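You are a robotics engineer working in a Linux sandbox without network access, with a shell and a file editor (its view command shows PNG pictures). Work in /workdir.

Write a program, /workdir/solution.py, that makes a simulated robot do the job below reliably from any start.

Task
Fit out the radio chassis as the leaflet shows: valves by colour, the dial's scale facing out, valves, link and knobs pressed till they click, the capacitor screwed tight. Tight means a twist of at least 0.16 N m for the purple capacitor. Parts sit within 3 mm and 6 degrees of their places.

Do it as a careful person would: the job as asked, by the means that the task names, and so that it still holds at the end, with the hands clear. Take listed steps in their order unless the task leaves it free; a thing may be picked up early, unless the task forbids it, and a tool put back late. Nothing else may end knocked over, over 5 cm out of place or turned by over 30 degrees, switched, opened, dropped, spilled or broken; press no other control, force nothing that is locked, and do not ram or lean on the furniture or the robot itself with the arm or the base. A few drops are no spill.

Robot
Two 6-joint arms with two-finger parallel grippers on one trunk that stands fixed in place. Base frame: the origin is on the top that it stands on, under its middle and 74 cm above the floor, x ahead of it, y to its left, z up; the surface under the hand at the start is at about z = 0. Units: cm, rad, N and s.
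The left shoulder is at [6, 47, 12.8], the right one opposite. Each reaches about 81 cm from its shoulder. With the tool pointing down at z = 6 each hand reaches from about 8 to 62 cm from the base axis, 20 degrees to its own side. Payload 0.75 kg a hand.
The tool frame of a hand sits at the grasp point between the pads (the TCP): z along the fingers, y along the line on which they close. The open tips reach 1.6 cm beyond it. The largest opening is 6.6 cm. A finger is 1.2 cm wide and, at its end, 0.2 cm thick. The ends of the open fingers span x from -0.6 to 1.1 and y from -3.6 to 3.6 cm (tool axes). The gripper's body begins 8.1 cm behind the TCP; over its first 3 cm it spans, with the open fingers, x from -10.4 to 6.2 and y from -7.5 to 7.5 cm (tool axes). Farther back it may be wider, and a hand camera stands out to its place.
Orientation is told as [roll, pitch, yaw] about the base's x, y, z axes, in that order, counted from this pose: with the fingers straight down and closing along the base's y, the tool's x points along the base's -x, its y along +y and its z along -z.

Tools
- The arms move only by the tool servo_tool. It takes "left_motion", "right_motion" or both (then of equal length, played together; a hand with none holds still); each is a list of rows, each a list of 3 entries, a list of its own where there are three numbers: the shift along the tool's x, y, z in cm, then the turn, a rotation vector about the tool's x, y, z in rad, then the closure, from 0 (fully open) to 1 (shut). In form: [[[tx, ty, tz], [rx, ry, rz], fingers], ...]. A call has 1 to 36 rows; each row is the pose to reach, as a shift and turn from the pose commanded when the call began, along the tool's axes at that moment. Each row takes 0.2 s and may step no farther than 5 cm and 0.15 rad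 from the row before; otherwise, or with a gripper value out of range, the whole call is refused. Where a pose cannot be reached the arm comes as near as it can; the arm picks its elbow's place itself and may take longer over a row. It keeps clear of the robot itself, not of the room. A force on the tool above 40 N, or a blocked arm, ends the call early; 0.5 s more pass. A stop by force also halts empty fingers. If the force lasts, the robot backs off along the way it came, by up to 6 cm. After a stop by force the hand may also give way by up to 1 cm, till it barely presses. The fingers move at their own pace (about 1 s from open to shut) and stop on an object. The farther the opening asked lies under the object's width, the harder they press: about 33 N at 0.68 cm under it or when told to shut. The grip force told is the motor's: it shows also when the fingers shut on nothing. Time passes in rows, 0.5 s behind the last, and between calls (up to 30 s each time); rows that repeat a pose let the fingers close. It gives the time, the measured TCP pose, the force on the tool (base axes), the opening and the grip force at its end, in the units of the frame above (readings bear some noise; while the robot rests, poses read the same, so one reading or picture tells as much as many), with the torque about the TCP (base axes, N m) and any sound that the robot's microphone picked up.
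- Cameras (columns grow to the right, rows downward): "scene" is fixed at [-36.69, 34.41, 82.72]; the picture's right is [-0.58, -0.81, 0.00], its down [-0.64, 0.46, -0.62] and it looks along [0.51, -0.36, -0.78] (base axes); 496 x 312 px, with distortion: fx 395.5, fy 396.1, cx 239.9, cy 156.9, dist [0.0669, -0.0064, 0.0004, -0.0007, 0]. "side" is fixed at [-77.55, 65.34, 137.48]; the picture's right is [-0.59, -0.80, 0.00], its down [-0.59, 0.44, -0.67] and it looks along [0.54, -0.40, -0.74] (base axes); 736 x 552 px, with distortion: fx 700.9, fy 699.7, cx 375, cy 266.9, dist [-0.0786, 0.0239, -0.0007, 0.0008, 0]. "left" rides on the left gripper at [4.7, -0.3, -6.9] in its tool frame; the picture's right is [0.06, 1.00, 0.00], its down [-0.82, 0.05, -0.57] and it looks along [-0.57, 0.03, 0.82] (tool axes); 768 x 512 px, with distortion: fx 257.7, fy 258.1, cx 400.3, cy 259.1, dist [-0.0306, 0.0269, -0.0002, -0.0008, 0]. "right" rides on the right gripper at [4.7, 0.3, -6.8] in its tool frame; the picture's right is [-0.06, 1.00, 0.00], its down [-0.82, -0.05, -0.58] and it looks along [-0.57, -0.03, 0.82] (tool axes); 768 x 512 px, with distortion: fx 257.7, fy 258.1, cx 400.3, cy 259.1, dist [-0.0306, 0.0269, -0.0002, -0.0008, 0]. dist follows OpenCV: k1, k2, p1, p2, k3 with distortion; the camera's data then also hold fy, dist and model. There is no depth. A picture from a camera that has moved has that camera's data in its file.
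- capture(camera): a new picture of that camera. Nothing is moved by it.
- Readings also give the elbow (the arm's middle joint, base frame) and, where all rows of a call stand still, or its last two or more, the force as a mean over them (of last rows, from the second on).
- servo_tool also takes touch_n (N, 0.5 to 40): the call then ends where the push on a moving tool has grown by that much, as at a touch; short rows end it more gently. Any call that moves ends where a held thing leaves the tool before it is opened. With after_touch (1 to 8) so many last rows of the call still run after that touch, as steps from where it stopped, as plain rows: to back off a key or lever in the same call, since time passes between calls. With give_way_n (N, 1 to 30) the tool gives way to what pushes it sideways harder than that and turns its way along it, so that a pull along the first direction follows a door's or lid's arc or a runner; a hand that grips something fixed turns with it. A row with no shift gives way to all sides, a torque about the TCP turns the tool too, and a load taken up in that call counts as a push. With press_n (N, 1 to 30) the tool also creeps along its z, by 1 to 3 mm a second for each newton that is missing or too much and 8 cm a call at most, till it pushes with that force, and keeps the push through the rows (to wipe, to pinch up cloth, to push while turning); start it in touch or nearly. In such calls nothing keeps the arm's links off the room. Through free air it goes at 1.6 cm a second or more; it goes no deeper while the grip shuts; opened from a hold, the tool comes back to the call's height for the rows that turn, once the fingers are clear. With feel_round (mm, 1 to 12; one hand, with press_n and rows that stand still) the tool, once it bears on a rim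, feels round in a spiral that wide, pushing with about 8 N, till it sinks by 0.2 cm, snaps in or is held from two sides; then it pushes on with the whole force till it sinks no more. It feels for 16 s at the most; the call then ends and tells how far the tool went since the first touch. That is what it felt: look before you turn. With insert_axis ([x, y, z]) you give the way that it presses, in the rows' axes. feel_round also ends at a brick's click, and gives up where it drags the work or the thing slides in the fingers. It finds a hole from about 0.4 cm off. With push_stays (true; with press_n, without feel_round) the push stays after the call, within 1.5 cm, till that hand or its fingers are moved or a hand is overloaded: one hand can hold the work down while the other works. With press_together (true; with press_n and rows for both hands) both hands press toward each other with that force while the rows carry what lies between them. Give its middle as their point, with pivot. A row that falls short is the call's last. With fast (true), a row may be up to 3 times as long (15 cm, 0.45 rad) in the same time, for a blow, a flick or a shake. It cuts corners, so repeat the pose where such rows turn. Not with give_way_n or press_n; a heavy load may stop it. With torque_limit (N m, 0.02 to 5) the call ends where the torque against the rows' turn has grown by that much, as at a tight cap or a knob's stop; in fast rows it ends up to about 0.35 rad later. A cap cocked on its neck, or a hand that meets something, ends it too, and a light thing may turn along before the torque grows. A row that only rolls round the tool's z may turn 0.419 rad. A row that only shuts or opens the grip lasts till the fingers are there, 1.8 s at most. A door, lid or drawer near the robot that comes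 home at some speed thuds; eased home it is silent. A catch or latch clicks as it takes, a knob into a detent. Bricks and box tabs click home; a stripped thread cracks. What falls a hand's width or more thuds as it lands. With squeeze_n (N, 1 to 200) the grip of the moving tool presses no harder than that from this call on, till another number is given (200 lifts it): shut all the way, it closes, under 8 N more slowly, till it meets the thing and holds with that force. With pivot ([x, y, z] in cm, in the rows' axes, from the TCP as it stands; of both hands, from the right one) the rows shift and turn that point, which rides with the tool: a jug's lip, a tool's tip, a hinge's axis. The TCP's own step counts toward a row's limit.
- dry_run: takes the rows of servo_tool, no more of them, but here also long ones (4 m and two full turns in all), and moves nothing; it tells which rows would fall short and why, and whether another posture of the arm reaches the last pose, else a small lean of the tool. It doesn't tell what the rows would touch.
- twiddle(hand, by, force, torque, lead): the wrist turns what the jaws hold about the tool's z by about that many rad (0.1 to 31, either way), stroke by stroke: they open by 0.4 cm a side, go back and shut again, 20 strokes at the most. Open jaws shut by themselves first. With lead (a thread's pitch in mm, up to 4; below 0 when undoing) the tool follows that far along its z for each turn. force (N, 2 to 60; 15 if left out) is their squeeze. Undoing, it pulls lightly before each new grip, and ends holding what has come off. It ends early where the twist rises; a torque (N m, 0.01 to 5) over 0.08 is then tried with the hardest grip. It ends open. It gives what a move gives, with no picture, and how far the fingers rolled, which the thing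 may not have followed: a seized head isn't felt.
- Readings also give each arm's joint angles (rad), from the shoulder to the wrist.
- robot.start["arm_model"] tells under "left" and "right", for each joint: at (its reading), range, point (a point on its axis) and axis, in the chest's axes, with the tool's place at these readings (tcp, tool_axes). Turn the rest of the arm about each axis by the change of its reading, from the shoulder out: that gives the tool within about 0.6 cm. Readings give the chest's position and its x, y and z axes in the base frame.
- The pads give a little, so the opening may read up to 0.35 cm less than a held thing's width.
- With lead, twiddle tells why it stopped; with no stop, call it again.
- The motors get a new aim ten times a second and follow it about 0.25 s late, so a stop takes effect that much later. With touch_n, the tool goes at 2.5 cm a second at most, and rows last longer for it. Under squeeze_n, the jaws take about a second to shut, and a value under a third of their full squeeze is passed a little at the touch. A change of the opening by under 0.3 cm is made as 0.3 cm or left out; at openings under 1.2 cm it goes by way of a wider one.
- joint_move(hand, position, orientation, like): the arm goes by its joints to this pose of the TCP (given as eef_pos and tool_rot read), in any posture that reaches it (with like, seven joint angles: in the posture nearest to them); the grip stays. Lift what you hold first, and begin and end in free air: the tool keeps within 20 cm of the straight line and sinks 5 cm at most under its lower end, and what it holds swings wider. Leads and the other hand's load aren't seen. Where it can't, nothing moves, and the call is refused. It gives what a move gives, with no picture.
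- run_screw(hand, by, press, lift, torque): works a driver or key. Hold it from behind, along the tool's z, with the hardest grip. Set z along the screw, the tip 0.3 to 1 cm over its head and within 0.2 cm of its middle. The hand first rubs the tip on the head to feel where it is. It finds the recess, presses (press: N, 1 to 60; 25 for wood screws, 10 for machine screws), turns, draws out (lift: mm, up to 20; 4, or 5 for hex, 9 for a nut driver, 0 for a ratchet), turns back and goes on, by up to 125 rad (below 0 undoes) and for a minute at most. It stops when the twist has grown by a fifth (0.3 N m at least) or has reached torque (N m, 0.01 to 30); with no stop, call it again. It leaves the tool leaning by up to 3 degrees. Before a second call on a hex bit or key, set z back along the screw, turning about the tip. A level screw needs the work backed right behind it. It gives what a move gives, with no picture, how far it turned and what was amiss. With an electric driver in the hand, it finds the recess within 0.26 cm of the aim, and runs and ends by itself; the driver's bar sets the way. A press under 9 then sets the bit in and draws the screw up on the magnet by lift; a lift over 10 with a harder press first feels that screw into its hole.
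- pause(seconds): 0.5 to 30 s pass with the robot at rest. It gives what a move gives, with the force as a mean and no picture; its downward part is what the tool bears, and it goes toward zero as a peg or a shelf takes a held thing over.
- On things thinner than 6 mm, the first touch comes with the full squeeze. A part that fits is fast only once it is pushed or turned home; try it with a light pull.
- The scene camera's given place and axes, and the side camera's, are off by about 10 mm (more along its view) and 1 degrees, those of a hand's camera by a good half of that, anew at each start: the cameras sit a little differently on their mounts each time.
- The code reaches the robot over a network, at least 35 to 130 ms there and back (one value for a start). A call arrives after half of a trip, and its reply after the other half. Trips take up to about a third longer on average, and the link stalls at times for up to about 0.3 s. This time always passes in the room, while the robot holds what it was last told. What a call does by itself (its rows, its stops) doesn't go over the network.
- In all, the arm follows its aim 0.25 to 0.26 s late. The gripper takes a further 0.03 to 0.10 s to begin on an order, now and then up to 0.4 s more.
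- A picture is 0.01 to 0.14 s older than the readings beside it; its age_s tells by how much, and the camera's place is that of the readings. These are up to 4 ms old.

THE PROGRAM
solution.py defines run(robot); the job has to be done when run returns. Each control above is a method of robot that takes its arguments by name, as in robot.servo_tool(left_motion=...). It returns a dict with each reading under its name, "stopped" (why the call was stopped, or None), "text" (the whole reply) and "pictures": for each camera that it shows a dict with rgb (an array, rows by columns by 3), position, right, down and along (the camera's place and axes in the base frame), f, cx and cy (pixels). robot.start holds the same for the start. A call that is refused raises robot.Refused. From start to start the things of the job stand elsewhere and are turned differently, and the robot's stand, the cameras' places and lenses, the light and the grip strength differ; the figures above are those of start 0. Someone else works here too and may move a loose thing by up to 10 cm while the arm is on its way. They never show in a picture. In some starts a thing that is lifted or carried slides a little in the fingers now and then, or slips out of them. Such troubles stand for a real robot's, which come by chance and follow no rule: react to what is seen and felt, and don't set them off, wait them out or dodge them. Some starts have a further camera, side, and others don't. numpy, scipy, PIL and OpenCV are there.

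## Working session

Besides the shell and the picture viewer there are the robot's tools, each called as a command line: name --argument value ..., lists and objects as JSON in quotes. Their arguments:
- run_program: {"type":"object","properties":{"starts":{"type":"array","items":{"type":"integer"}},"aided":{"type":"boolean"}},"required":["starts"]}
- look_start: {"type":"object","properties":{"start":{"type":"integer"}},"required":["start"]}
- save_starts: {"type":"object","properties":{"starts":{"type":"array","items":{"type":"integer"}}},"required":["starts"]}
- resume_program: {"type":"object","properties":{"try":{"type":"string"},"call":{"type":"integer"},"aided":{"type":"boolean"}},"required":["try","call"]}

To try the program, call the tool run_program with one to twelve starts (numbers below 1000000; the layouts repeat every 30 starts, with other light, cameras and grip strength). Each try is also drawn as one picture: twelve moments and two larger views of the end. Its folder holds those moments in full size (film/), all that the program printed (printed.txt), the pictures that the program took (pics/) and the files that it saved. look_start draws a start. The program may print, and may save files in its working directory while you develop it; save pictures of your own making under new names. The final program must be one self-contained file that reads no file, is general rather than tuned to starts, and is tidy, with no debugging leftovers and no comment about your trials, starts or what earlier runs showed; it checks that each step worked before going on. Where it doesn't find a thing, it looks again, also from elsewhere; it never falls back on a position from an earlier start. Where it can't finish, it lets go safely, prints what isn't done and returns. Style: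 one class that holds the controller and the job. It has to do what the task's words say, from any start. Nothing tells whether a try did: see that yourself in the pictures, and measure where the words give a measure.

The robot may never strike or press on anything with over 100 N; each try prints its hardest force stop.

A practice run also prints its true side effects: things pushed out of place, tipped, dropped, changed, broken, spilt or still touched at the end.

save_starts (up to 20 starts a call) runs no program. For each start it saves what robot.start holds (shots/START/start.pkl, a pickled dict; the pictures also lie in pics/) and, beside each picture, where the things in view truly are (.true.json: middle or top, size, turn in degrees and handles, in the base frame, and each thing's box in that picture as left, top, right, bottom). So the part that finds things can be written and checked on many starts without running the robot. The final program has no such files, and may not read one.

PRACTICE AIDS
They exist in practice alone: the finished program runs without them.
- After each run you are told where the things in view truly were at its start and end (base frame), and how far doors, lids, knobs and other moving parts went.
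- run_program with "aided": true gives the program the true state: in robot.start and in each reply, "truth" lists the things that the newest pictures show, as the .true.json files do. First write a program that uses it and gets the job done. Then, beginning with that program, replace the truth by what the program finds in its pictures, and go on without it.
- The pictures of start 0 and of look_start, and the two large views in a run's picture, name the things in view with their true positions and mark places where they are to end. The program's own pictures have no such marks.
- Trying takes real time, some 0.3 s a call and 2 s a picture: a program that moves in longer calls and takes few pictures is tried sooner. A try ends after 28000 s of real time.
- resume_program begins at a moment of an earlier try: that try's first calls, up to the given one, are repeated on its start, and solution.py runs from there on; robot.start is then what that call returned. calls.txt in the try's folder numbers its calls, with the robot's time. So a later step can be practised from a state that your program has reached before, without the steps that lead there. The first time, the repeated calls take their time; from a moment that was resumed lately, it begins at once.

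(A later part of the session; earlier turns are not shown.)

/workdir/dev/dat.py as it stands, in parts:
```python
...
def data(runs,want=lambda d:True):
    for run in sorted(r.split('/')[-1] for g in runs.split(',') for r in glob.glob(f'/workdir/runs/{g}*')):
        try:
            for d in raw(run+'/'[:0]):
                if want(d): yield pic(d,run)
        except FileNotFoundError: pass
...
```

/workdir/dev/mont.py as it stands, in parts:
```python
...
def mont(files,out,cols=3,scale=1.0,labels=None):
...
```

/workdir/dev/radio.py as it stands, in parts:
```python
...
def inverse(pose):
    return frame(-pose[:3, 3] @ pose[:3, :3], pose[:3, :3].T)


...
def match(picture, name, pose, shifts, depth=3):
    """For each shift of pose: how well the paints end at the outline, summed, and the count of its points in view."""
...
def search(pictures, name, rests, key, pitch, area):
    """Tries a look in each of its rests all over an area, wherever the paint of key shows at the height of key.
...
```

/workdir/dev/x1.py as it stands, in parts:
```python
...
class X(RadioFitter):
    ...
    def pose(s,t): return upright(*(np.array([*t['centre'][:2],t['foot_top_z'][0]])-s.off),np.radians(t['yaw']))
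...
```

```bash
cd /workdir/dev; cat > stat.py <<'E'
import re,sys,glob,collections,numpy as np
np.set_printoptions(suppress=True,precision=2,linewidth=200)
R=collections.defaultdict(list); F=collections.Counter(); N=collections.Counter(); W=[]
for f in sorted(f for g in sys.argv[1].split(',') for f in glob.glob(f'/workdir/runs/{g}*/say.txt')):
    name=None
    for l in open(f):
        if l.startswith('PLAN'): name=l.split()[1]; N[name]+=1
        if re.search('sink False|slot False|seat False',l) and 'sink False' not in l: F[name]+=1
        m=re.match(r'\s+(look|held|HOME) (\S+) (\S+) ([-\d.]+) .*true-est \[(.*?)\]',l)
        if m:
            k=m[1]+(m[3] if m[1]!='HOME' else ''); e=np.array(m[5].split(),float); R[name,k].append((float(m[4]),*e))
            if name!='dial' and (float(m[4])<.2 or abs(e).max()>.5): W.append((f.split('/')[-2],name,l.strip()[:140]))
for n in N:
    print(n[:6].ljust(6),N[n],'fails',F[n],end=' ')
    for k in('look0.45','heldfree','heldover','HOME'):
        v=np.array(R[n,k]).reshape(-1,4)
        if len(v): print('|',k[-4:],f'{v[:,0].min():.2f}/{np.median(v[:,0]):.2f} xy {np.percentile(np.hypot(v[:,1],v[:,2]),90):.2f} z {np.median(v[:,3]):.2f}±{v[:,3].std():.2f}',end=' ')
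    print()
for w in W[:int(sys.argv[2]) if len(sys.argv)>2 else 25]: print(*w)
E
mv stat.py sta.py; python sta.py 016
```

```text
can    32 fails 4 | 0.45 0.41/0.60 xy 0.15 z -0.06±0.10 | free 0.43/0.58 xy 0.17 z -0.08±0.11 | over 0.47/0.55 xy 0.12 z -0.07±0.10 | HOME 0.35/0.51 xy 0.10 z 0.00±0.00 
capaci 11 fails 0 | 0.45 0.48/0.56 xy 0.35 z -0.09±0.10 | free 0.45/0.55 xy 0.36 z -0.10±0.10 | over 0.41/0.46 xy 0.11 z -0.10±0.04 | HOME 0.43/0.46 xy 0.00 z 0.00±0.00 
link   10 fails 0 | 0.45 0.43/0.51 xy 0.23 z -0.01±0.05 | free 0.37/0.47 xy 0.23 z -0.04±0.08 | over 0.13/0.26 xy 0.18 z 0.03±0.11 | HOME 0.24/0.31 xy 0.00 z 0.00±0.00 
white  9 fails 1 | 0.45 0.25/0.36 xy 0.31 z -0.09±0.11 | free 0.08/0.29 xy 0.24 z -0.12±0.16 | over 0.17/0.42 xy 0.26 z -0.01±0.13 | HOME 0.21/0.32 xy 0.15 z -0.10±0.03 
blue   9 fails 0 | 0.45 0.44/0.49 xy 0.15 z 0.01±0.04 | free 0.43/0.49 xy 0.15 z -0.02±0.06 | over 0.38/0.45 xy 0.10 z 0.08±0.06 | HOME 0.25/0.38 xy 0.22 z -0.10±0.05 
green  9 fails 0 | 0.45 0.45/0.49 xy 0.23 z -0.06±0.07 | free 0.47/0.49 xy 0.27 z -0.16±0.10 | over 0.39/0.45 xy 0.12 z -0.04±0.03 | HOME 0.23/0.34 xy 0.14 z -0.10±0.04 
yellow 9 fails 0 | 0.45 0.44/0.47 xy 0.30 z -0.07±0.06 | free 0.39/0.49 xy 0.35 z -0.12±0.07 | over 0.46/0.49 xy 0.14 z -0.03±0.05 | HOME 0.24/0.29 xy 0.14 z -0.10±0.03 
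red    9 fails 0 | 0.45 0.45/0.50 xy 0.17 z -0.03±0.04 | free 0.43/0.46 xy 0.16 z -0.11±0.09 | over 0.41/0.46 xy 0.13 z -0.06±0.05 | HOME 0.28/0.33 xy 0.14 z -0.10±0.05 
shield 9 fails 1 | 0.45 0.42/0.46 xy 0.39 z -0.05±0.07 | free 0.35/0.45 xy 0.35 z -0.10±0.10 | over 0.36/0.39 xy 0.15 z 0.00±0.05 | HOME 0.27/0.29 xy 0.10 z 0.00±0.00 
dial   13 fails 38 | 0.45 0.28/0.45 xy 1.20 z -0.16±0.24 | free 0.09/0.41 xy 1.30 z -0.23±0.23 | over 0.03/0.29 xy 1.79 z -0.46±0.45 | HOME 0.11/0.50 xy 0.41 z 0.00±0.00 
knob   30 fails 6 | 0.45 0.08/0.58 xy 0.46 z -0.11±0.08 | free 0.32/0.46 xy 0.34 z -0.14±0.08 | over 0.08/0.36 xy 0.47 z 0.03±0.16 | HOME 0.22/0.50 xy 0.00 z 0.00±0.00 
016_start30 knob look 500 0.45 0.08 shift [-0.37 -0.76  0.01] true-est [ 6.67  4.95 -0.02] tilt 0
016_start30 knob look 508 1.2 0.02 shift [-0.4   0.49  0.01] true-est [ 6.7   3.69 -0.03] tilt 0
016_start31 white held 265 over 0.18 shift [-0.03  0.03  0.  ] lean [-0.1  0.5  0. ] true-est [0.27 0.05 0.02] tilt 0 gap 2.73
016_start31 white held 270 over 0.17 shift [0. 0. 0.] lean [-0.1  0.5  0. ] true-est [0.3  0.07 0.02] tilt 1 gap 2.73
016_start31 knob look 743 1.2 0.03 shift [-0.23 -0.17  0.03] true-est [-6.54  1.53 -0.03] tilt 0
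016_start35 can look 119 1.2 0.04 shift [ 1.    0.93 -0.02] true-est [-0.08 -8.04  0.02] dyaw 1.3 tilt 0
016_start36 link held 235 over 0.16 shift [0. 0. 0.] lean [-0.  -0.1  0. ] true-est [-0.05  0.05  0.26] tilt 0 gap 2.35
016_start36 white held 262 free 0.17 shift [ 0.01 -0.01  0.06] lean [-0.   0.5 -0. ] true-est [-0.07  0.11 -0.12] tilt 1 gap 2.65
016_start36 white held 267 free 0.13 shift [0. 0. 0.] lean [-0.   0.5 -0. ] true-est [-0.    0.06 -0.06] tilt 1 gap 2.65
016_start41 link held 248 over 0.13 shift [0. 0. 0.] lean [-0.1 -0.   0. ] true-est [-0.12 -0.18  0.1 ] tilt 0 gap 2.38
016_start44 knob held 557 over 0.08 shift [0. 0. 0.] lean [0.1 0.3 0. ] true-est [ 0.22  0.07 -0.07] tilt 22 gap 2.62
016_start44 knob held 577 over 0.19 shift [ 0.    0.02 -0.02] lean [0.2 0.1 0.1] true-est [ 0.31  0.17 -0.3 ] tilt 22 gap 2.62
016_start44 knob held 648 over 0.23 shift [-0.03  0.05 -0.06] lean [0.2 1.  0.1] true-est [0.41 0.23 0.53] tilt 11 gap 2.58
016_start44 knob held 653 over 0.24 shift [ 0.01 -0.01 -0.01] lean [0.2 1.2 0.1] true-est [0.4  0.32 0.52] tilt 11 gap 2.58
016_start45 white held 321 free 0.08 shift [0. 0. 0.] lean [0. 0. 0.] true-est [ 0.14  0.03 -0.44] tilt 0 gap 2.76
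016_start45 shield look 484 0.45 0.47 shift [-0.04 -0.08 -0.01] true-est [ 0.08  0.51 -0.04] tilt 0
016_start47 link held 231 over 0.19 shift [ 0.01 -0.12  0.06] lean [-0.1 -0.1  0. ] true-est [ 0.01 -0.05 -0.1 ] tilt 1 gap 2.37
```

```bash
cd /workdir/runs; sed -n '/STEP 11/,$p' 016_start44/say.txt | grep -v refer | cut -c1-135 | head -120
```

```text
STEP 11 knob call 494
PLAN knob right lean -0.00 yaw 105/-120 cost 2.1 from [-16.26 -31.53   0.  ] call 496 t 733 cpu 2.4/56
   look 499 1.2 0.71 shift [-0.1   0.08  0.15] true-est [ 0.26 -0.35 -0.15] tilt 0
   look 501 0.45 0.67 shift [-0.07  0.06  0.03] true-est [ 0.33 -0.41 -0.18] tilt 0
   held 505 free 0.59 shift [0.03 0.06 0.07] lean [ 0.1 -0.4 -0. ] true-est [ 0.34 -0.38 -0.21] tilt 0 gap 2.74
   held 508 over 0.43 shift [ 0.07 -0.03 -0.09] lean [ 0.2 -0.5 -0. ] true-est [ 0.08 -0.08 -0.07] tilt 1 gap 2.74
   held 513 over 0.41 shift [-0.05 -0.04  0.02] lean [ 0.3 -0.4 -0. ] true-est [ 0.04 -0.05 -0.06] tilt 1 gap 2.74
      sink True to 5.6 off [-0.02  0.03] z 5.67
      press 8 [-0.06 -0.03  0.26] [0.1, 3.4, 2.4]
   HEARD 521 snap
      press 13 [-0.09 -0.    0.02] [0.6, 1.6, 16.9]
      press 4 [-0.1   0.01  0.01] [-1.0, 0.3, 15.3]
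   seat True [-0.1   0.01  0.01] force [-1.0, 0.3, 15.3]
   HOME knob True 0.48 [0. 0. 0.] true-est [0. 0. 0.] tilt 0
STEP 12 knob call 525
PLAN knob right lean -0.30 yaw 90/-135 cost 3.1 from [-17.18 -19.18   0.  ] call 527 t 775 cpu 1.6/59
   look 531 1.2 0.72 shift [-0.01 -0.02  0.11] true-est [ 0.19 -0.3  -0.11] tilt 0
   look 534 0.45 0.64 shift [-0.06  0.04 -0.03] true-est [ 0.26 -0.34 -0.09] tilt 0
   held 538 free 0.52 shift [ 0.    0.01 -0.03] lean [0.  0.1 0. ] true-est [ 0.22 -0.32 -0.08] tilt 0 gap 2.77
   held 540 over 0.43 shift [ 0.03 -0.03 -0.05] lean [0.1 0.3 0. ] true-est [0.11 0.   0.09] tilt 1 gap 2.77
   held 542 over 0.41 shift [-0.06  0.03  0.01] lean [0.1 0.3 0. ] true-est [0.13 0.04 0.09] tilt 2 gap 2.77
      sink True to 5.6 off [-0.05 -0.19] z 5.7
      press 8 [-0.07 -0.19  0.9 ] [1.7, 4.1, 10.0]
      press 13 [-0.07 -0.17  0.89] [0.5, 6.0, 14.4]
      press 17 [-0.12 -0.19  0.81] [0.1, 3.0, 17.8]
      press 21 [-0.21 -0.16  0.71] [0.3, 4.6, 21.5]
      press 25 [-0.47 -0.36  0.19] [0.2, 4.5, 24.6]
   STOP 554 stopped in row 2 (right hand): the force on the tool passed its limit at 42 N (the readings are from after the stop); the c
      press 29 [-0.47 -0.34  0.14] [0.5, -1.7, 0.2]
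      press 4 [-0.47 -0.33  0.15] [-2.8, -7.4, 7.5]
   seat False [-0.47 -0.33  0.15] force [-2.8, -7.4, 7.5]
   held 557 over 0.08 shift [0. 0. 0.] lean [0.1 0.3 0. ] true-est [ 0.22  0.07 -0.07] tilt 22 gap 2.62
   held 562 over 0.21 shift [-0.09 -0.09  0.22] lean [0.2 0.2 0.1] true-est [ 0.3   0.21 -0.33] tilt 21 gap 2.62
      sink True to 5.6 off [-0.03  0.16] z 5.9
      press 8 [-0.07  0.14  1.18] [-0.5, 0.4, 13.7]
      press 13 [-0.14  0.1   1.14] [-0.3, -0.6, 21.8]
      press 17 [-0.26  0.01  1.09] [0.1, 0.1, 20.3]
      press 21 [-0.35 -0.07  1.03] [-1.6, -5.3, 29.8]
      press 25 [-0.45 -0.11  0.99] [-2.8, -5.6, 38.9]
   STOP 574 stopped in row 2 (right hand): the force on the tool passed its limit at 41 N (the readings are from after the stop); the c
      press 29 [-0.49 -0.13  0.94] [0.8, 0.4, 0.6]
      press 4 [-0.48 -0.12  0.95] [-1.4, -2.1, 3.5]
   seat False [-0.48 -0.12  0.95] force [-1.4, -2.1, 3.5]
   held 577 over 0.19 shift [ 0.    0.02 -0.02] lean [0.2 0.1 0.1] true-est [ 0.31  0.17 -0.3 ] tilt 22 gap 2.62
   held 580 over 0.28 shift [-0.12 -0.14 -0.31] lean [ 0.2 -0.1  0.1] true-est [0.44 0.29 0.  ] tilt 21 gap 2.62
      sink True to 5.6 off [-0.03 -0.05] z 5.62
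      press 8 [-0.08 -0.05  0.91] [-1.2, -0.1, 13.4]
      press 13 [-0.16 -0.11  0.87] [-1.3, -1.7, 22.7]
      press 17 [-0.24 -0.13  0.86] [-2.4, -3.8, 27.7]
      press 21 [-0.32 -0.14  0.79] [-3.1, -2.8, 30.3]
      press 25 [-0.39 -0.2   0.75] [-2.5, -2.7, 34.2]
      press 29 [-0.5  -0.21  0.64] [-1.5, -4.4, 36.3]
      press 4 [-0.55 -0.2   0.63] [-3.7, -8.0, 16.1]
   seat False [-0.55 -0.2   0.63] force [-3.7, -8.0, 16.1]
   held 595 over 0.28 shift [0.07 0.05 0.  ] lean [0.2 0.2 0.1] true-est [0.37 0.28 0.24] tilt 17 gap 2.62
   held 600 over 0.26 shift [-0.02  0.01  0.02] lean [0.2 0.4 0.1] true-est [0.43 0.24 0.21] tilt 16 gap 2.62
      sink True to 5.6 off [ 0.18 -0.08] z 5.5
      press 8 [ 0.13 -0.11  0.7 ] [-0.9, 2.0, 14.0]
      press 13 [ 0.04 -0.15  0.68] [-0.5, -2.8, 24.9]
      press 17 [-0.02 -0.15  0.68] [-1.5, -3.5, 27.4]
      press 21 [-0.07 -0.17  0.64] [-1.1, -3.8, 29.8]
      press 25 [-0.18 -0.19  0.61] [-2.2, -4.7, 33.2]
      press 29 [-0.24 -0.21  0.57] [-0.5, -3.4, 37.1]
      press 4 [-0.24 -0.18  0.57] [-1.6, -3.2, 13.5]
   seat False [-0.24 -0.18  0.57] force [-1.6, -3.2, 13.5]
   held 615 over 0.24 shift [0.02 0.03 0.05] lean [0.2 0.5 0.1] true-est [0.42 0.21 0.27] tilt 15 gap 2.58
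   held 618 over 0.26 shift [ 0.   -0.    0.01] lean [0.2 0.5 0.1] true-est [0.44 0.17 0.24] tilt 15 gap 2.58
      sink True to 5.6 off [ 0.05 -0.11] z 5.52
      press 8 [ 0.03 -0.19  0.64] [-0.4, -1.5, 14.8]
      press 13 [-0.02 -0.2   0.64] [-0.5, -3.7, 20.2]
      press 17 [-0.08 -0.2   0.63] [-1.1, -4.4, 26.7]
      press 21 [-0.16 -0.21  0.61] [-1.5, -3.4, 32.7]
      press 25 [-0.24 -0.21  0.59] [-0.2, -6.0, 33.5]
      press 29 [-0.29 -0.22  0.54] [-2.4, -3.6, 40.0]
      press 4 [-0.54 -0.14  0.02] [-1.2, 1.5, 3.7]
   seat False [-0.54 -0.14  0.02] force [-1.2, 1.5, 3.7]
   held 629 over 0.24 shift [ 0.05 -0.01  0.01] lean [0.2 0.6 0.1] true-est [0.41 0.25 0.26] tilt 14 gap 2.58
   held 634 over 0.23 shift [-0.   -0.05  0.02] lean [0.3 0.9 0.1] true-est [0.36 0.26 0.28] tilt 14 gap 2.58
      sink True to 5.6 off [-0.06 -0.13] z 5.6
      press 8 [-0.09 -0.25  0.69] [-1.0, -1.6, 13.0]
      press 13 [-0.14 -0.26  0.68] [0.2, -1.7, 23.1]
      press 17 [-0.18 -0.24  0.66] [-1.5, -1.6, 28.2]
      press 21 [-0.23 -0.25  0.67] [-1.6, -3.9, 28.7]
      press 25 [-0.28 -0.27  0.63] [-1.0, -1.8, 31.5]
      press 29 [-0.35 -0.29  0.58] [-0.2, -1.4, 32.9]
      press 4 [-0.36 -0.27  0.55] [-2.2, -3.5, 13.9]
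   seat False [-0.36 -0.27  0.55] force [-2.2, -3.5, 13.9]
   held 648 over 0.23 shift [-0.03  0.05 -0.06] lean [0.2 1.  0.1] true-est [0.41 0.23 0.53] tilt 11 gap 2.58
   held 653 over 0.24 shift [ 0.01 -0.01 -0.01] lean [0.2 1.2 0.1] true-est [0.4  0.32 0.52] tilt 11 gap 2.58
      sink True to 5.6 off [ 0.06 -0.12] z 5.46
      press 8 [-0.03 -0.21  0.45] [0.1, -1.1, 12.9]
      press 13 [-0.06 -0.21  0.46] [-1.1, -1.9, 23.8]
      press 17 [-0.08 -0.2   0.46] [-1.3, -1.9, 29.9]
      press 21 [-0.23 -0.39 -0.44] [1.7, 9.4, 14.4]
      press 25 [-0.24 -0.36 -0.74] [1.0, 3.0, 26.0]
   HEARD 665 snap
      press 29 [-0.27 -0.38 -0.93] [-0.4, 0.4, 34.9]
      press 4 [-0.27 -0.38 -0.95] [-2.2, -7.0, 18.5]
   seat True [-0.27 -0.38 -0.95] force [-2.2, -7.0, 18.5]
   HOME knob True 0.55 [0. 0. 0.] true-est [0. 0. 0.] tilt 0
STEP 13 knob call 669
PLAN knob right lean -0.15 yaw 75/-120 cost 3.0 from [-11.53 -21.3    0.  ] call 677 t 921 cpu 1.1/63
   look 681 1.2 0.72 shift [-0.    0.21  0.09] true-est [ 0.13 -0.21 -0.09] tilt 0
   look 683 0.45 0.62 shift [-0.05  0.05  0.  ] true-est [ 0.18 -0.25 -0.09] tilt 0
   held 687 free 0.53 shift [0.06 0.08 0.13] lean [ 0. -0.  0.] true-est [ 0.18 -0.26 -0.05] tilt 0 gap 2.77
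   held 690 free 0.44 shift [ 0.03 -0.02 -0.06] lean [ 0. -0.  0.] true-est [ 0.17 -0.22 -0.08] tilt 1 gap 2.77
      sink True to 5.6 off [-0.05  0.2 ] z 5.75
      press 8 [-0.15  0.19  0.75] [0.8, 7.2, 4.1]
      press 13 [-0.16  0.15  0.27] [3.1, 9.9, 5.1]
   HEARD 699 snap
      press 17 [-0.15  0.21  0.06] [1.3, 7.8, 18.4]
      press 4 [-0.16  0.21  0.05] [-1.9, 0.9, 13.3]
   seat True [-0.16  0.21  0.05] force [-1.9, 0.9, 13.3]
   HOME knob True 0.22 [0. 0. 0.] true-est [0. 0. 0.] tilt 0
END t 984.2 calls 705 cpu 64.324843011 fitted 14
```

```bash
cd /workdir/dev; cat > pr.py <<'E'
import re,sys,glob,numpy as np
V=lambda s:np.array(s.split(),float)
for f in sorted(f for g in sys.argv[1].split(',') for f in glob.glob(f'/workdir/runs/{g}*/say.txt')):
    name=None; o=''; err=np.zeros(3)
    for l in open(f):
        if l.startswith('PLAN'): name=l.split()[1]; lean=re.search(r'lean (\S+)',l)[1]
        if name not in sys.argv[2].split(','): continue
        if m:=re.search(r'held .*true-est \[(.*?)\].*tilt (\d+)',l): err=V(m[1]); tilt=m[2]
        if m:=re.search(r'sink (\S+) .*off \[(.*?)\] z (\S+)',l): t=V(m[2])+err[:2]; o=f'{f[14:25]} {name[:3]} {lean} tilt {tilt} off {np.hypot(*V(m[2])):.2f} true {np.hypot(*t):.2f} '+('' if m[1]=='True' else f'CAUGHT {float(m[3])+err[2]:.2f}')
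        if m:=re.search(r'press (\d+) \[(.*?)\] \[(.*?)\]',l): o+=f' {V(m[2])[2]+err[2]:.2f}/{float(m[3].split(",")[2]):.0f}'
        if 'snap' in l: o+=' !'
        if re.match(r'\s+seat',l): print(o,l.split()[1]); o=''
E
python pr.py 016 knob; python pr.py 016 white,link,red | head -32; python pr.py 016 can,shield | grep False
```

```text
016_start30 kno -0.00 tilt 0 off 0.04 true 0.14  0.98/13 0.15/7 ! 0.02/24 0.02/14 True
016_start30 kno -0.30 tilt 1 off 0.03 true 0.06  0.45/6 0.01/12 ! -0.14/23 -0.15/12 True
016_start30 kno 0.40 tilt 1 off 0.09 true 0.11  0.67/6 0.13/7 ! -0.10/17 -0.10/17 True
016_start31 kno -0.00 tilt 1 off 0.06 true 0.01  0.43/4 0.09/13 ! -0.02/23 -0.03/14 True
016_start31 kno -0.30 tilt 1 off 0.03 true 0.01  0.41/4 ! 0.01/12 0.01/11 True
016_start31 kno 0.20 tilt 0 off 0.09 true 0.07  0.44/5 0.08/9 ! -0.04/22 -0.04/13 True
016_start35 kno -0.00 tilt 1 off 0.04 true 0.01  0.41/3 ! 0.00/13 0.00/9 True
016_start35 kno -0.30 tilt 1 off 0.11 true 0.08  0.61/4 0.07/10 ! -0.15/18 -0.16/11 True
016_start35 kno -0.15 tilt 1 off 0.18 true 0.06  0.53/5 0.12/6 ! -0.01/21 -0.02/10 True
016_start36 kno -0.00 tilt 1 off 0.07 true 0.02  0.35/4 0.10/16 ! -0.03/23 -0.03/13 True
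016_start36 kno -0.30 tilt 1 off 0.06 true 0.08  0.48/4 0.05/9 ! -0.08/22 -0.08/12 True
016_start36 kno 0.20 tilt 0 off 0.03 true 0.13  0.46/5 0.11/10 ! 0.01/24 0.01/12 True
016_start39 kno -0.00 tilt 1 off 0.07 true 0.04  0.52/4 0.08/16 ! -0.01/20 -0.02/14 True
016_start39 kno -0.30 tilt 1 off 0.03 true 0.04  0.67/3 0.16/8 ! 0.05/18 0.04/13 True
016_start39 kno -0.15 tilt 1 off 0.04 true 0.11  0.39/4 ! 0.10/14 0.03/12 True
016_start42 kno -0.00 tilt 1 off 0.09 true 0.04  0.25/3 ! 0.03/18 0.02/14 True
016_start42 kno -0.30 tilt 1 off 0.04 true 0.09  0.29/3 0.14/16 ! 0.01/24 0.01/11 True
016_start42 kno -0.15 tilt 1 off 0.09 true 0.10  0.29/3 0.11/16 ! 0.01/21 0.00/14 True
016_start44 kno -0.00 tilt 1 off 0.04 true 0.03  0.20/2 ! -0.04/17 -0.05/15 True
016_start44 kno -0.30 tilt 2 off 0.20 true 0.17  0.99/10 0.98/14 0.90/18 0.80/22 0.28/25 0.23/0 0.24/8 False
016_start44 kno -0.30 tilt 21 off 0.16 true 0.46  0.85/14 0.81/22 0.76/20 0.70/30 0.66/39 0.61/1 0.62/4 False
016_start44 kno -0.30 tilt 21 off 0.06 true 0.48  0.91/13 0.87/23 0.86/28 0.79/30 0.75/34 0.64/36 0.63/16 False
016_start44 kno -0.30 tilt 16 off 0.20 true 0.63  0.91/14 0.89/25 0.89/27 0.85/30 0.82/33 0.78/37 0.78/14 False
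016_start44 kno -0.30 tilt 15 off 0.12 true 0.49  0.88/15 0.88/20 0.87/27 0.85/33 0.83/34 0.78/40 0.26/4 False
016_start44 kno -0.30 tilt 14 off 0.14 true 0.33  0.97/13 0.96/23 0.94/28 0.95/29 0.91/32 0.86/33 0.83/14 False
016_start44 kno -0.30 tilt 11 off 0.13 true 0.50  0.97/13 0.98/24 0.98/30 0.08/14 -0.22/26 ! -0.41/35 -0.43/18 True
016_start44 kno -0.15 tilt 1 off 0.21 true 0.12  0.67/4 0.19/5 ! -0.02/18 -0.03/13 True
016_start45 kno -0.00 tilt 1 off 0.20 true 0.20  0.28/3 0.06/18 ! -0.04/26 -0.04/14 True
016_start45 kno -0.15 tilt 0 off 0.09 true 0.19  1.04/11 0.93/16 0.10/11 ! -0.15/24 -0.15/10 True
016_start45 kno -0.60 tilt 1 off 0.03 true 0.03  0.49/4 0.05/10 ! -0.03/23 -0.03/12 True
016_start47 kno -0.00 tilt 1 off 0.01 true 0.09  0.09/7 ! -0.02/21 -0.01/14 True
016_start47 kno -0.30 tilt 6 off 0.08 true 0.07  0.84/9 0.26/6 ! -0.16/16 -0.16/12 True
016_start47 kno -0.15 tilt 0 off 0.09 true 0.04  0.69/3 0.35/6 ! -0.05/14 -0.05/10 True
016_start30 lin 0.28 tilt 0 off 0.04 true 0.08  0.12/9 ! 0.02/18 0.01/10 True
016_start30 whi 0.46 tilt 1 off 0.11 true 0.23  0.46/10 0.33/17 ! -0.04/24 -0.05/9 True
016_start30 red -0.00 tilt 0 off 0.03 true 0.06  0.54/8 0.40/17 0.20/17 ! -0.04/23 -0.05/14 True
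016_start31 lin 0.28 tilt 1 off 0.14 true 0.10  0.03/5 -0.04/18 ! -0.13/24 -0.12/8 True
016_start31 whi 0.46 tilt 1 off 0.25 true 0.06  0.46/8 0.30/15 ! -0.05/23 -0.05/9 True
016_start31 red -0.00 tilt 1 off 0.17 true 0.21  0.45/9 0.31/16 ! -0.02/15 -0.03/13 True
016_start35 lin 0.28 tilt 1 off 0.04 true 0.07  0.02/16 ! -0.06/20 -0.07/9 True
016_start35 whi 0.38 tilt 1 off 0.10 true 0.06  0.38/10 0.27/17 ! -0.17/19 -0.17/13 True
016_start35 red -0.00 tilt 1 off 0.06 true 0.10  0.38/10 0.30/16 0.23/22 ! -0.15/20 -0.16/10 True
016_start36 lin 0.28 tilt 0 off 0.05 true 0.08  0.22/4 ! -0.03/17 -0.03/9 True
016_start36 whi -0.42 tilt 1 off 0.15 true 0.09  0.54/7 0.39/14 0.30/21 ! -0.04/26 -0.04/8 True
016_start36 red -0.00 tilt 1 off 0.11 true 0.16  0.50/8 0.35/15 ! -0.04/16 -0.05/12 True
016_start39 lin 0.28 tilt 0 off 0.09 true 0.06  0.09/4 -0.03/16 ! -0.12/24 -0.12/12 True
016_start39 whi 0.46 tilt 2 off 0.05 true 0.14  0.46/8 0.29/17 0.26/21 ! -0.11/24 -0.11/14 True
016_start39 red -0.00 tilt 0 off 0.13 true 0.21  0.58/8 0.39/16 0.34/19 ! -0.03/21 -0.03/12 True
016_start41 lin 0.15 tilt 0 off 0.08 true 0.06  0.87/12 0.79/19 0.79/22 ! -0.43/17 -0.41/14 True
016_start42 lin 0.28 tilt 0 off 0.06 true 0.05  0.04/8 ! -0.07/18 -0.08/8 True
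016_start42 whi 0.46 tilt 1 off 0.15 true 0.11  0.35/10 0.08/16 ! -0.17/25 -0.17/9 True
016_start42 red -0.00 tilt 0 off 0.12 true 0.04  0.57/9 0.40/16 0.19/17 ! 0.04/26 0.04/10 True
016_start44 lin 0.28 tilt 0 off 0.12 true 0.06  0.19/3 ! -0.06/17 -0.06/9 True
016_start44 whi -0.42 tilt 1 off 0.12 true 0.05 CAUGHT 5.27 False
016_start44 whi -0.42 tilt 0 off 0.10 true 0.07  0.47/11 0.37/18 ! -0.02/22 -0.01/13 True
016_start44 red -0.00 tilt 1 off 0.04 true 0.14  0.45/9 0.33/17 0.23/20 ! -0.10/24 -0.10/12 True
016_start45 lin 0.15 tilt 1 off 0.05 true 0.04  0.05/8 ! -0.04/15 -0.04/11 True
016_start45 whi 0.46 tilt 1 off 0.07 true 0.11  0.49/11 0.37/16 ! -0.01/23 -0.01/9 True
016_start45 red -0.00 tilt 1 off 0.11 true 0.09  0.46/12 0.32/18 ! -0.02/18 -0.01/16 True
016_start47 lin 0.28 tilt 1 off 0.06 true 0.04  0.13/13 ! 0.05/20 0.04/14 True
016_start47 whi -0.42 tilt 1 off 0.17 true 0.09  0.50/12 0.32/20 ! -0.04/19 -0.04/9 True
016_start47 red -0.00 tilt 1 off 0.02 true 0.09  0.47/7 0.34/15 0.23/18 ! -0.11/24 -0.11/13 True
016_start31 shi -0.00 tilt 1 off 0.08 true 0.08 CAUGHT 9.08 False
016_start35 can -0.00 tilt 1 off 0.14 true 0.16 CAUGHT 4.88 False
016_start35 can 0.38 tilt 1 off 0.47 true 0.55 CAUGHT 5.03 False
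016_start36 can 0.28 tilt 1 off 0.20 true 0.30 CAUGHT 7.83 False
016_start47 can 0.28 tilt 0 off 0.17 true 0.14 CAUGHT 7.98 False
```

```bash
cd /workdir/dev; ls ../runs/015_start19/film; python - <<'E'
from dat import *
o=[]
for p in data('015_start19',lambda d:550<d['n']<610 and d['tag'] in('close','low')):
    o.append(np.ascontiguousarray((255*(np.clip(p.rgb,0,255)/255)**.6).astype(np.uint8)[::-1,::-1,::-1])); print(p.n,p.tag,(inverse(p.base)@p.pose@inverse(p.cam))[:3])
import glob
f=sorted(glob.glob('../runs/015_start19/film/*'))
mont(o+f[-5:-3],'/tmp/m.png',3,.8)
E
```

```text
00_0s.png
01_42s.png
02_70s.png
03_116s.png
04_174s.png
05_218s.png
06_307s.png
07_384s.png
08_532s.png
09_739s.png
10_821s.png
11_950s.png
555 close [[  0.26  -0.96   0.08  10.57]
 [ -0.92  -0.27  -0.28 -35.33]
 [  0.29  -0.    -0.96   6.94]]
561 low [[  0.27  -0.96   0.09  10.38]
 [ -0.92  -0.28  -0.28 -35.26]
 [  0.29  -0.01  -0.96   4.26]]
596 close [[ -0.26   0.96   0.1   10.35]
 [  0.89   0.27  -0.38 -35.71]
 [ -0.39  -0.01  -0.92   7.07]]
602 low [[ -0.26   0.96   0.11  10.52]
 [  0.88   0.29  -0.38 -35.82]
 [ -0.39  -0.01  -0.92   4.65]]
```

View /tmp/m.png

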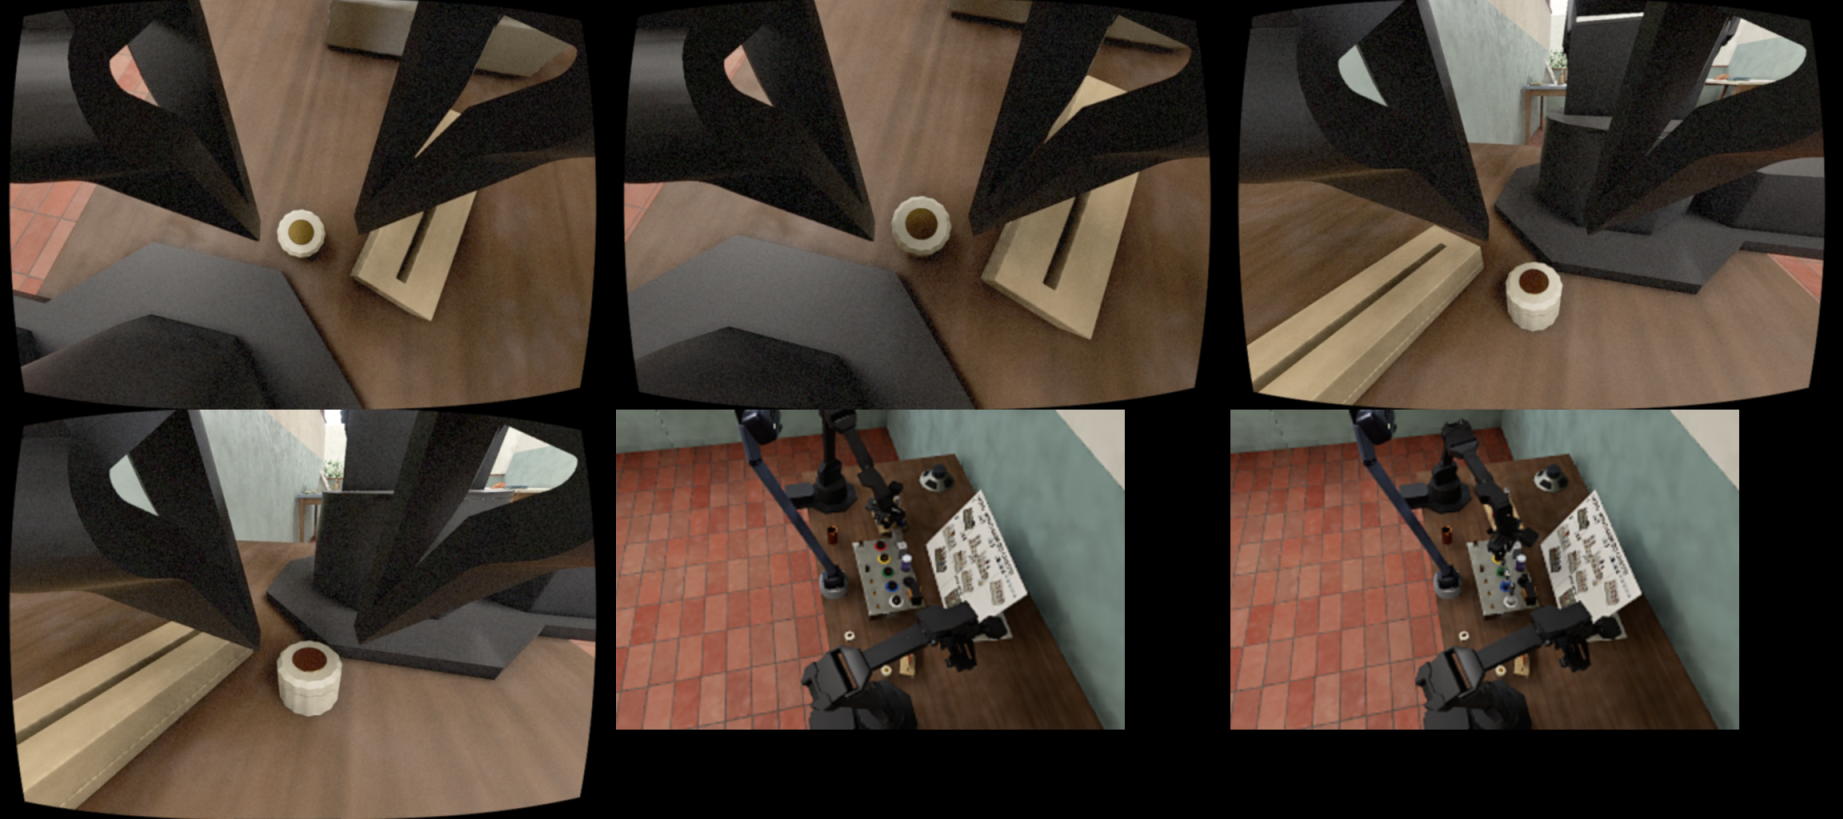

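```bash
cd /workdir/dev; wc -l src/*.py; cat src/1head.py src/2geo.py
```

```text
   82 src/1head.py
   55 src/2geo.py
  119 src/3vis.py
  174 src/3w_look.py
   75 src/4solid.py
  200 src/5arm.py
  156 src/6plan.py
  142 src/7see.py
  115 src/8find.py
  216 src/9job.py
 1334 total
"""Fits out a radio chassis with two light arms and their hand cameras.

Lengths are in cm. Unless told otherwise, poses are 4x4 matrices in the chassis's frame: the
origin is on the table under its middle, x points to its back, y to its left and z up. A part's
own origin is the middle of its foot.
"""
import contextlib
import functools
import itertools
import re
from collections import namedtuple
from types import SimpleNamespace

import cv2
import numpy as np
from scipy.spatial.transform import Rotation

UP = np.array([0.0, 0.0, 1.0])
DOWN = np.diag([-1.0, 1.0, -1.0])          # the tool's axes with the fingers straight down
JOINTS = [0, 1, 3, 4, 5, 6]                # the readings that belong to real joints
STIFFNESS = np.array([70, 260, 265, 45, 115, 10]) * 100.0    # of the joints, N cm / rad
OPEN = 6.6
PLAY = 1.4                                 # how much wider than a part the fingers open for it
WRIST = (0, 0, -20)                        # in the tool's axes
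REACH = 59.3                               # from shoulder to wrist, a little short of a straight arm
LUMA = np.array([0.299, 0.587, 0.114])
# A finger's outline as its camera sees it (tool axes, y counted from the pad).
FINGER = np.array([[2.02, 2.89, -4.44], [0.91, 0.02, 1.65], [-0.09, -0.02, 1.55], [-3.5, 0.93, -7.51]])

DECK = 4.2
SOCKETS = {"red": (0.4, 12.4), "yellow": (0.4, 6.2), "green": (0.4, 0.0), "blue": (0.4, -6.2),
           "white": (0.4, -12.4), "link": (6.8, -5.4)}
COILS = [(6.8, 13.0), (6.8, 6.6)]
STUD = (6.8, 0.4)
SPINDLES = [(-6.2, -3.0), (-6.2, -8.2), (-6.2, -13.4)]
SLOT = (-6.6, 8.0)
FREE_SPOTS = [(-3.3, -3.1), (-3.3, -9.3), (-3.3, 3.1)]       # on the deck, for passing a part to the other hand
VALVES = ("white", "blue", "green", "yellow", "red")
# Colour steps are differences of log RGB, so that neither light nor colour cast changes them.
RING_STEPS = {"red": (-0.33, -0.95, -0.87), "yellow": (0.0, -0.17, -1.0), "green": (-0.82, -0.44, -0.73),
              "blue": (-0.96, -0.51, 0.15), "white": (0.4, 0.43, 0.55), "link": (-1.2, -1.2, -1.1)}
# Paints are log RGB too, counted from the table's wood. Shiny ones show only where they face up.
PAINTS = {"metal": (0.55, 0.85, 1.08), "brass": (0.25, 0.22, -0.3), "cream": (0.8, 1.03, 1.2),
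          "purple": (-0.25, -0.15, 0.75), "black": (-1.2, -1.05, -0.9), "copper": (-0.5, -1.2, -1.6),
          "hollow": (-1.9, -2.0, -1.9), "anode": (-0.58, -0.46, -0.28), "mica": (0.3, 0.55, 0.78),
          "scale": (0.75, 0.92, 0.85), "back": (-1.15, -1.2, -1.25), "strip": (0.4, -0.35, -0.25),
          "paper": (0.85, 1.1, 1.3), "red": (0.15, -0.78, -0.87), "yellow": (0.3, 0.3, -0.55),
          "green": (-0.7, 0.0, -0.33), "blue": (-0.85, -0.27, 0.45), "white": (0.25, 0.5, 0.7)}
SHINY = ("metal", "brass", "cream")
WOOD = np.array([4.51, 4.22, 3.91])
PROFILES = {"capacitor": [(0, 0, "metal"), (1.57, 0, "metal"), (1.6, 1.24, "purple"), (1.58, 5.52, "metal"),
                          (1.6, 5.73, "metal"), (1.41, 6.05, "metal"), (0, 6.05, None)],
            "link": [(0, 1.18, "black"), (1.24, 1.18, "black"), (1.24, 3.22, "black"), (1.04, 3.42, "black"),
                     (0, 3.42, None)],
            "shield": [(0, 0, "hollow"), (1.85, 0, "copper"), (1.87, 6.5, None), (1.6, 6.57, "hollow"), (0, 6.57, None)],
            "knob": [(0, 0, "cream"), (1.46, 0, "cream"), (1.46, 1.84, "cream"), (0.79, 2.07, "brass"), (0, 2.07, None)]}
# How a loose part is sought: by a paint, that paint's height, and the height of the part's foot on its stand.
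SIGNS = {"dial": ("strip", 6.1, 0.6), "can": ("metal", 5.8, 0), "capacitor": ("purple", 3.5, 0), "knob": ("cream", 2, 0),
         "shield": ("hollow", 6, 0), "link": ("black", 2.5, 0.9), **{name: (name, 2.8, 0.9) for name in VALVES[::-1]}}
STEPS = [*(("can", place) for place in COILS), ("capacitor", STUD), *((name, SOCKETS[name]) for name in ("link", *VALVES)),
         ("shield", SOCKETS["green"]), ("dial", SLOT), *(("knob", place) for place in SPINDLES)]
SEEN = 0.27                                # the least rating of a part that is in plain view
LEANING = np.array([[0.891, 0, 0.454, 0], [0, 1, 0, 0], [-0.454, 0, 0.891, 0], [0, 0, 0, 1]])      # the leaflet's face

# hold: where the pads take the part, above its foot; gap: the opening when it is held there;
# hover, spring and seat: the foot's height over its place, where its catch begins, and when home;
# turns: in how many ways round it may be taken and set.
Kind = namedtuple("Kind", "width length height hold gap hover spring seat turns leans")
SOME, MUCH = (0, 0.15, -0.15, 0.28, -0.28, 0.38, 0.46, -0.42), (0, -0.15, 0.2, -0.3, 0.4, -0.45, 0.55, -0.6, 0.65, 0.75)
KINDS = {"can": Kind(3.1, 3.1, 5.8, 4.2, 2.96, 9.7, None, 4.2, 4, SOME),
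         "capacitor": Kind(3.2, 3.2, 6.0, 4.2, 3.08, 6.5, None, 4.8, 24, (0,)),
         "link": Kind(2.5, 2.5, 3.4, 2.6, 2.35, 6.4, 5.05, 4.5, 24, SOME),
         "red": Kind(3.0, 3.0, 8.0, 4.2, 2.7, 6.4, 5.05, 4.5, 24, SOME),
         "yellow": Kind(3.4, 3.4, 9.2, 4.2, 2.8, 6.4, 5.05, 4.5, 24, SOME),
         "green": Kind(3.0, 3.0, 7.4, 4.2, 2.7, 6.4, 5.05, 4.5, 24, SOME),
         "blue": Kind(3.0, 3.0, 8.8, 4.2, 2.7, 6.4, 5.05, 4.5, 24, SOME),
         "white": Kind(3.4, 3.4, 9.9, 4.2, 2.8, 6.4, 5.05, 4.5, 24, SOME),
         "shield": Kind(3.8, 3.8, 6.6, 4.7, 3.69, 12.5, None, 4.4, 24, SOME),
         "dial": Kind(0.4, 12.0, 5.5, 4.1, 0.27, 7.8, None, 4.2, 1, MUCH),
         "knob": Kind(2.9, 2.9, 2.0, 1.35, 2.7, 7.0, 5.6, 4.7, 24, MUCH)}


class Trouble(Exception):
    """A step did not work."""


class Lost(Trouble):
    """A part is not where it was thought to be."""


def frame(place=(0, 0, 0), axes=np.eye(3)):
    pose = np.eye(4)
    pose[:3, :3], pose[:3, 3] = axes, place
    return pose


def spin(vector):
    return cv2.Rodrigues(np.asarray(vector, float))[0]


def step(six):
    return frame(six[:3], spin(six[3:]))


def six(pose):
    return np.r_[pose[:3, 3], Rotation.from_matrix(pose[:3, :3]).as_rotvec()]


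def inverse(pose):
    return frame(-pose[:3, 3] @ pose[:3, :3], pose[:3, :3].T)


def apply(pose, points):
    return np.asarray(points, float) @ pose[:3, :3].T + pose[:3, 3]


def shifted(pose, shift):
    return frame(shift) @ pose


def upright(x, y, z, yaw=0.0):
    return frame((x, y, z), spin((0, 0, yaw)))


def tool(place, yaw=0.0, lean=0.0):
    """A tool pose. With a positive lean the fingers point ahead and the camera is on the low side."""
    return frame(place, spin((0, 0, yaw)) @ spin((0, -lean, 0)) @ DOWN)


def heading(pose):
    return np.arctan2(-pose[0, 1], pose[1, 1])


def grid(*axes):
    return np.stack(np.meshgrid(*axes, indexing="ij"), -1).reshape(-1, len(axes))
```

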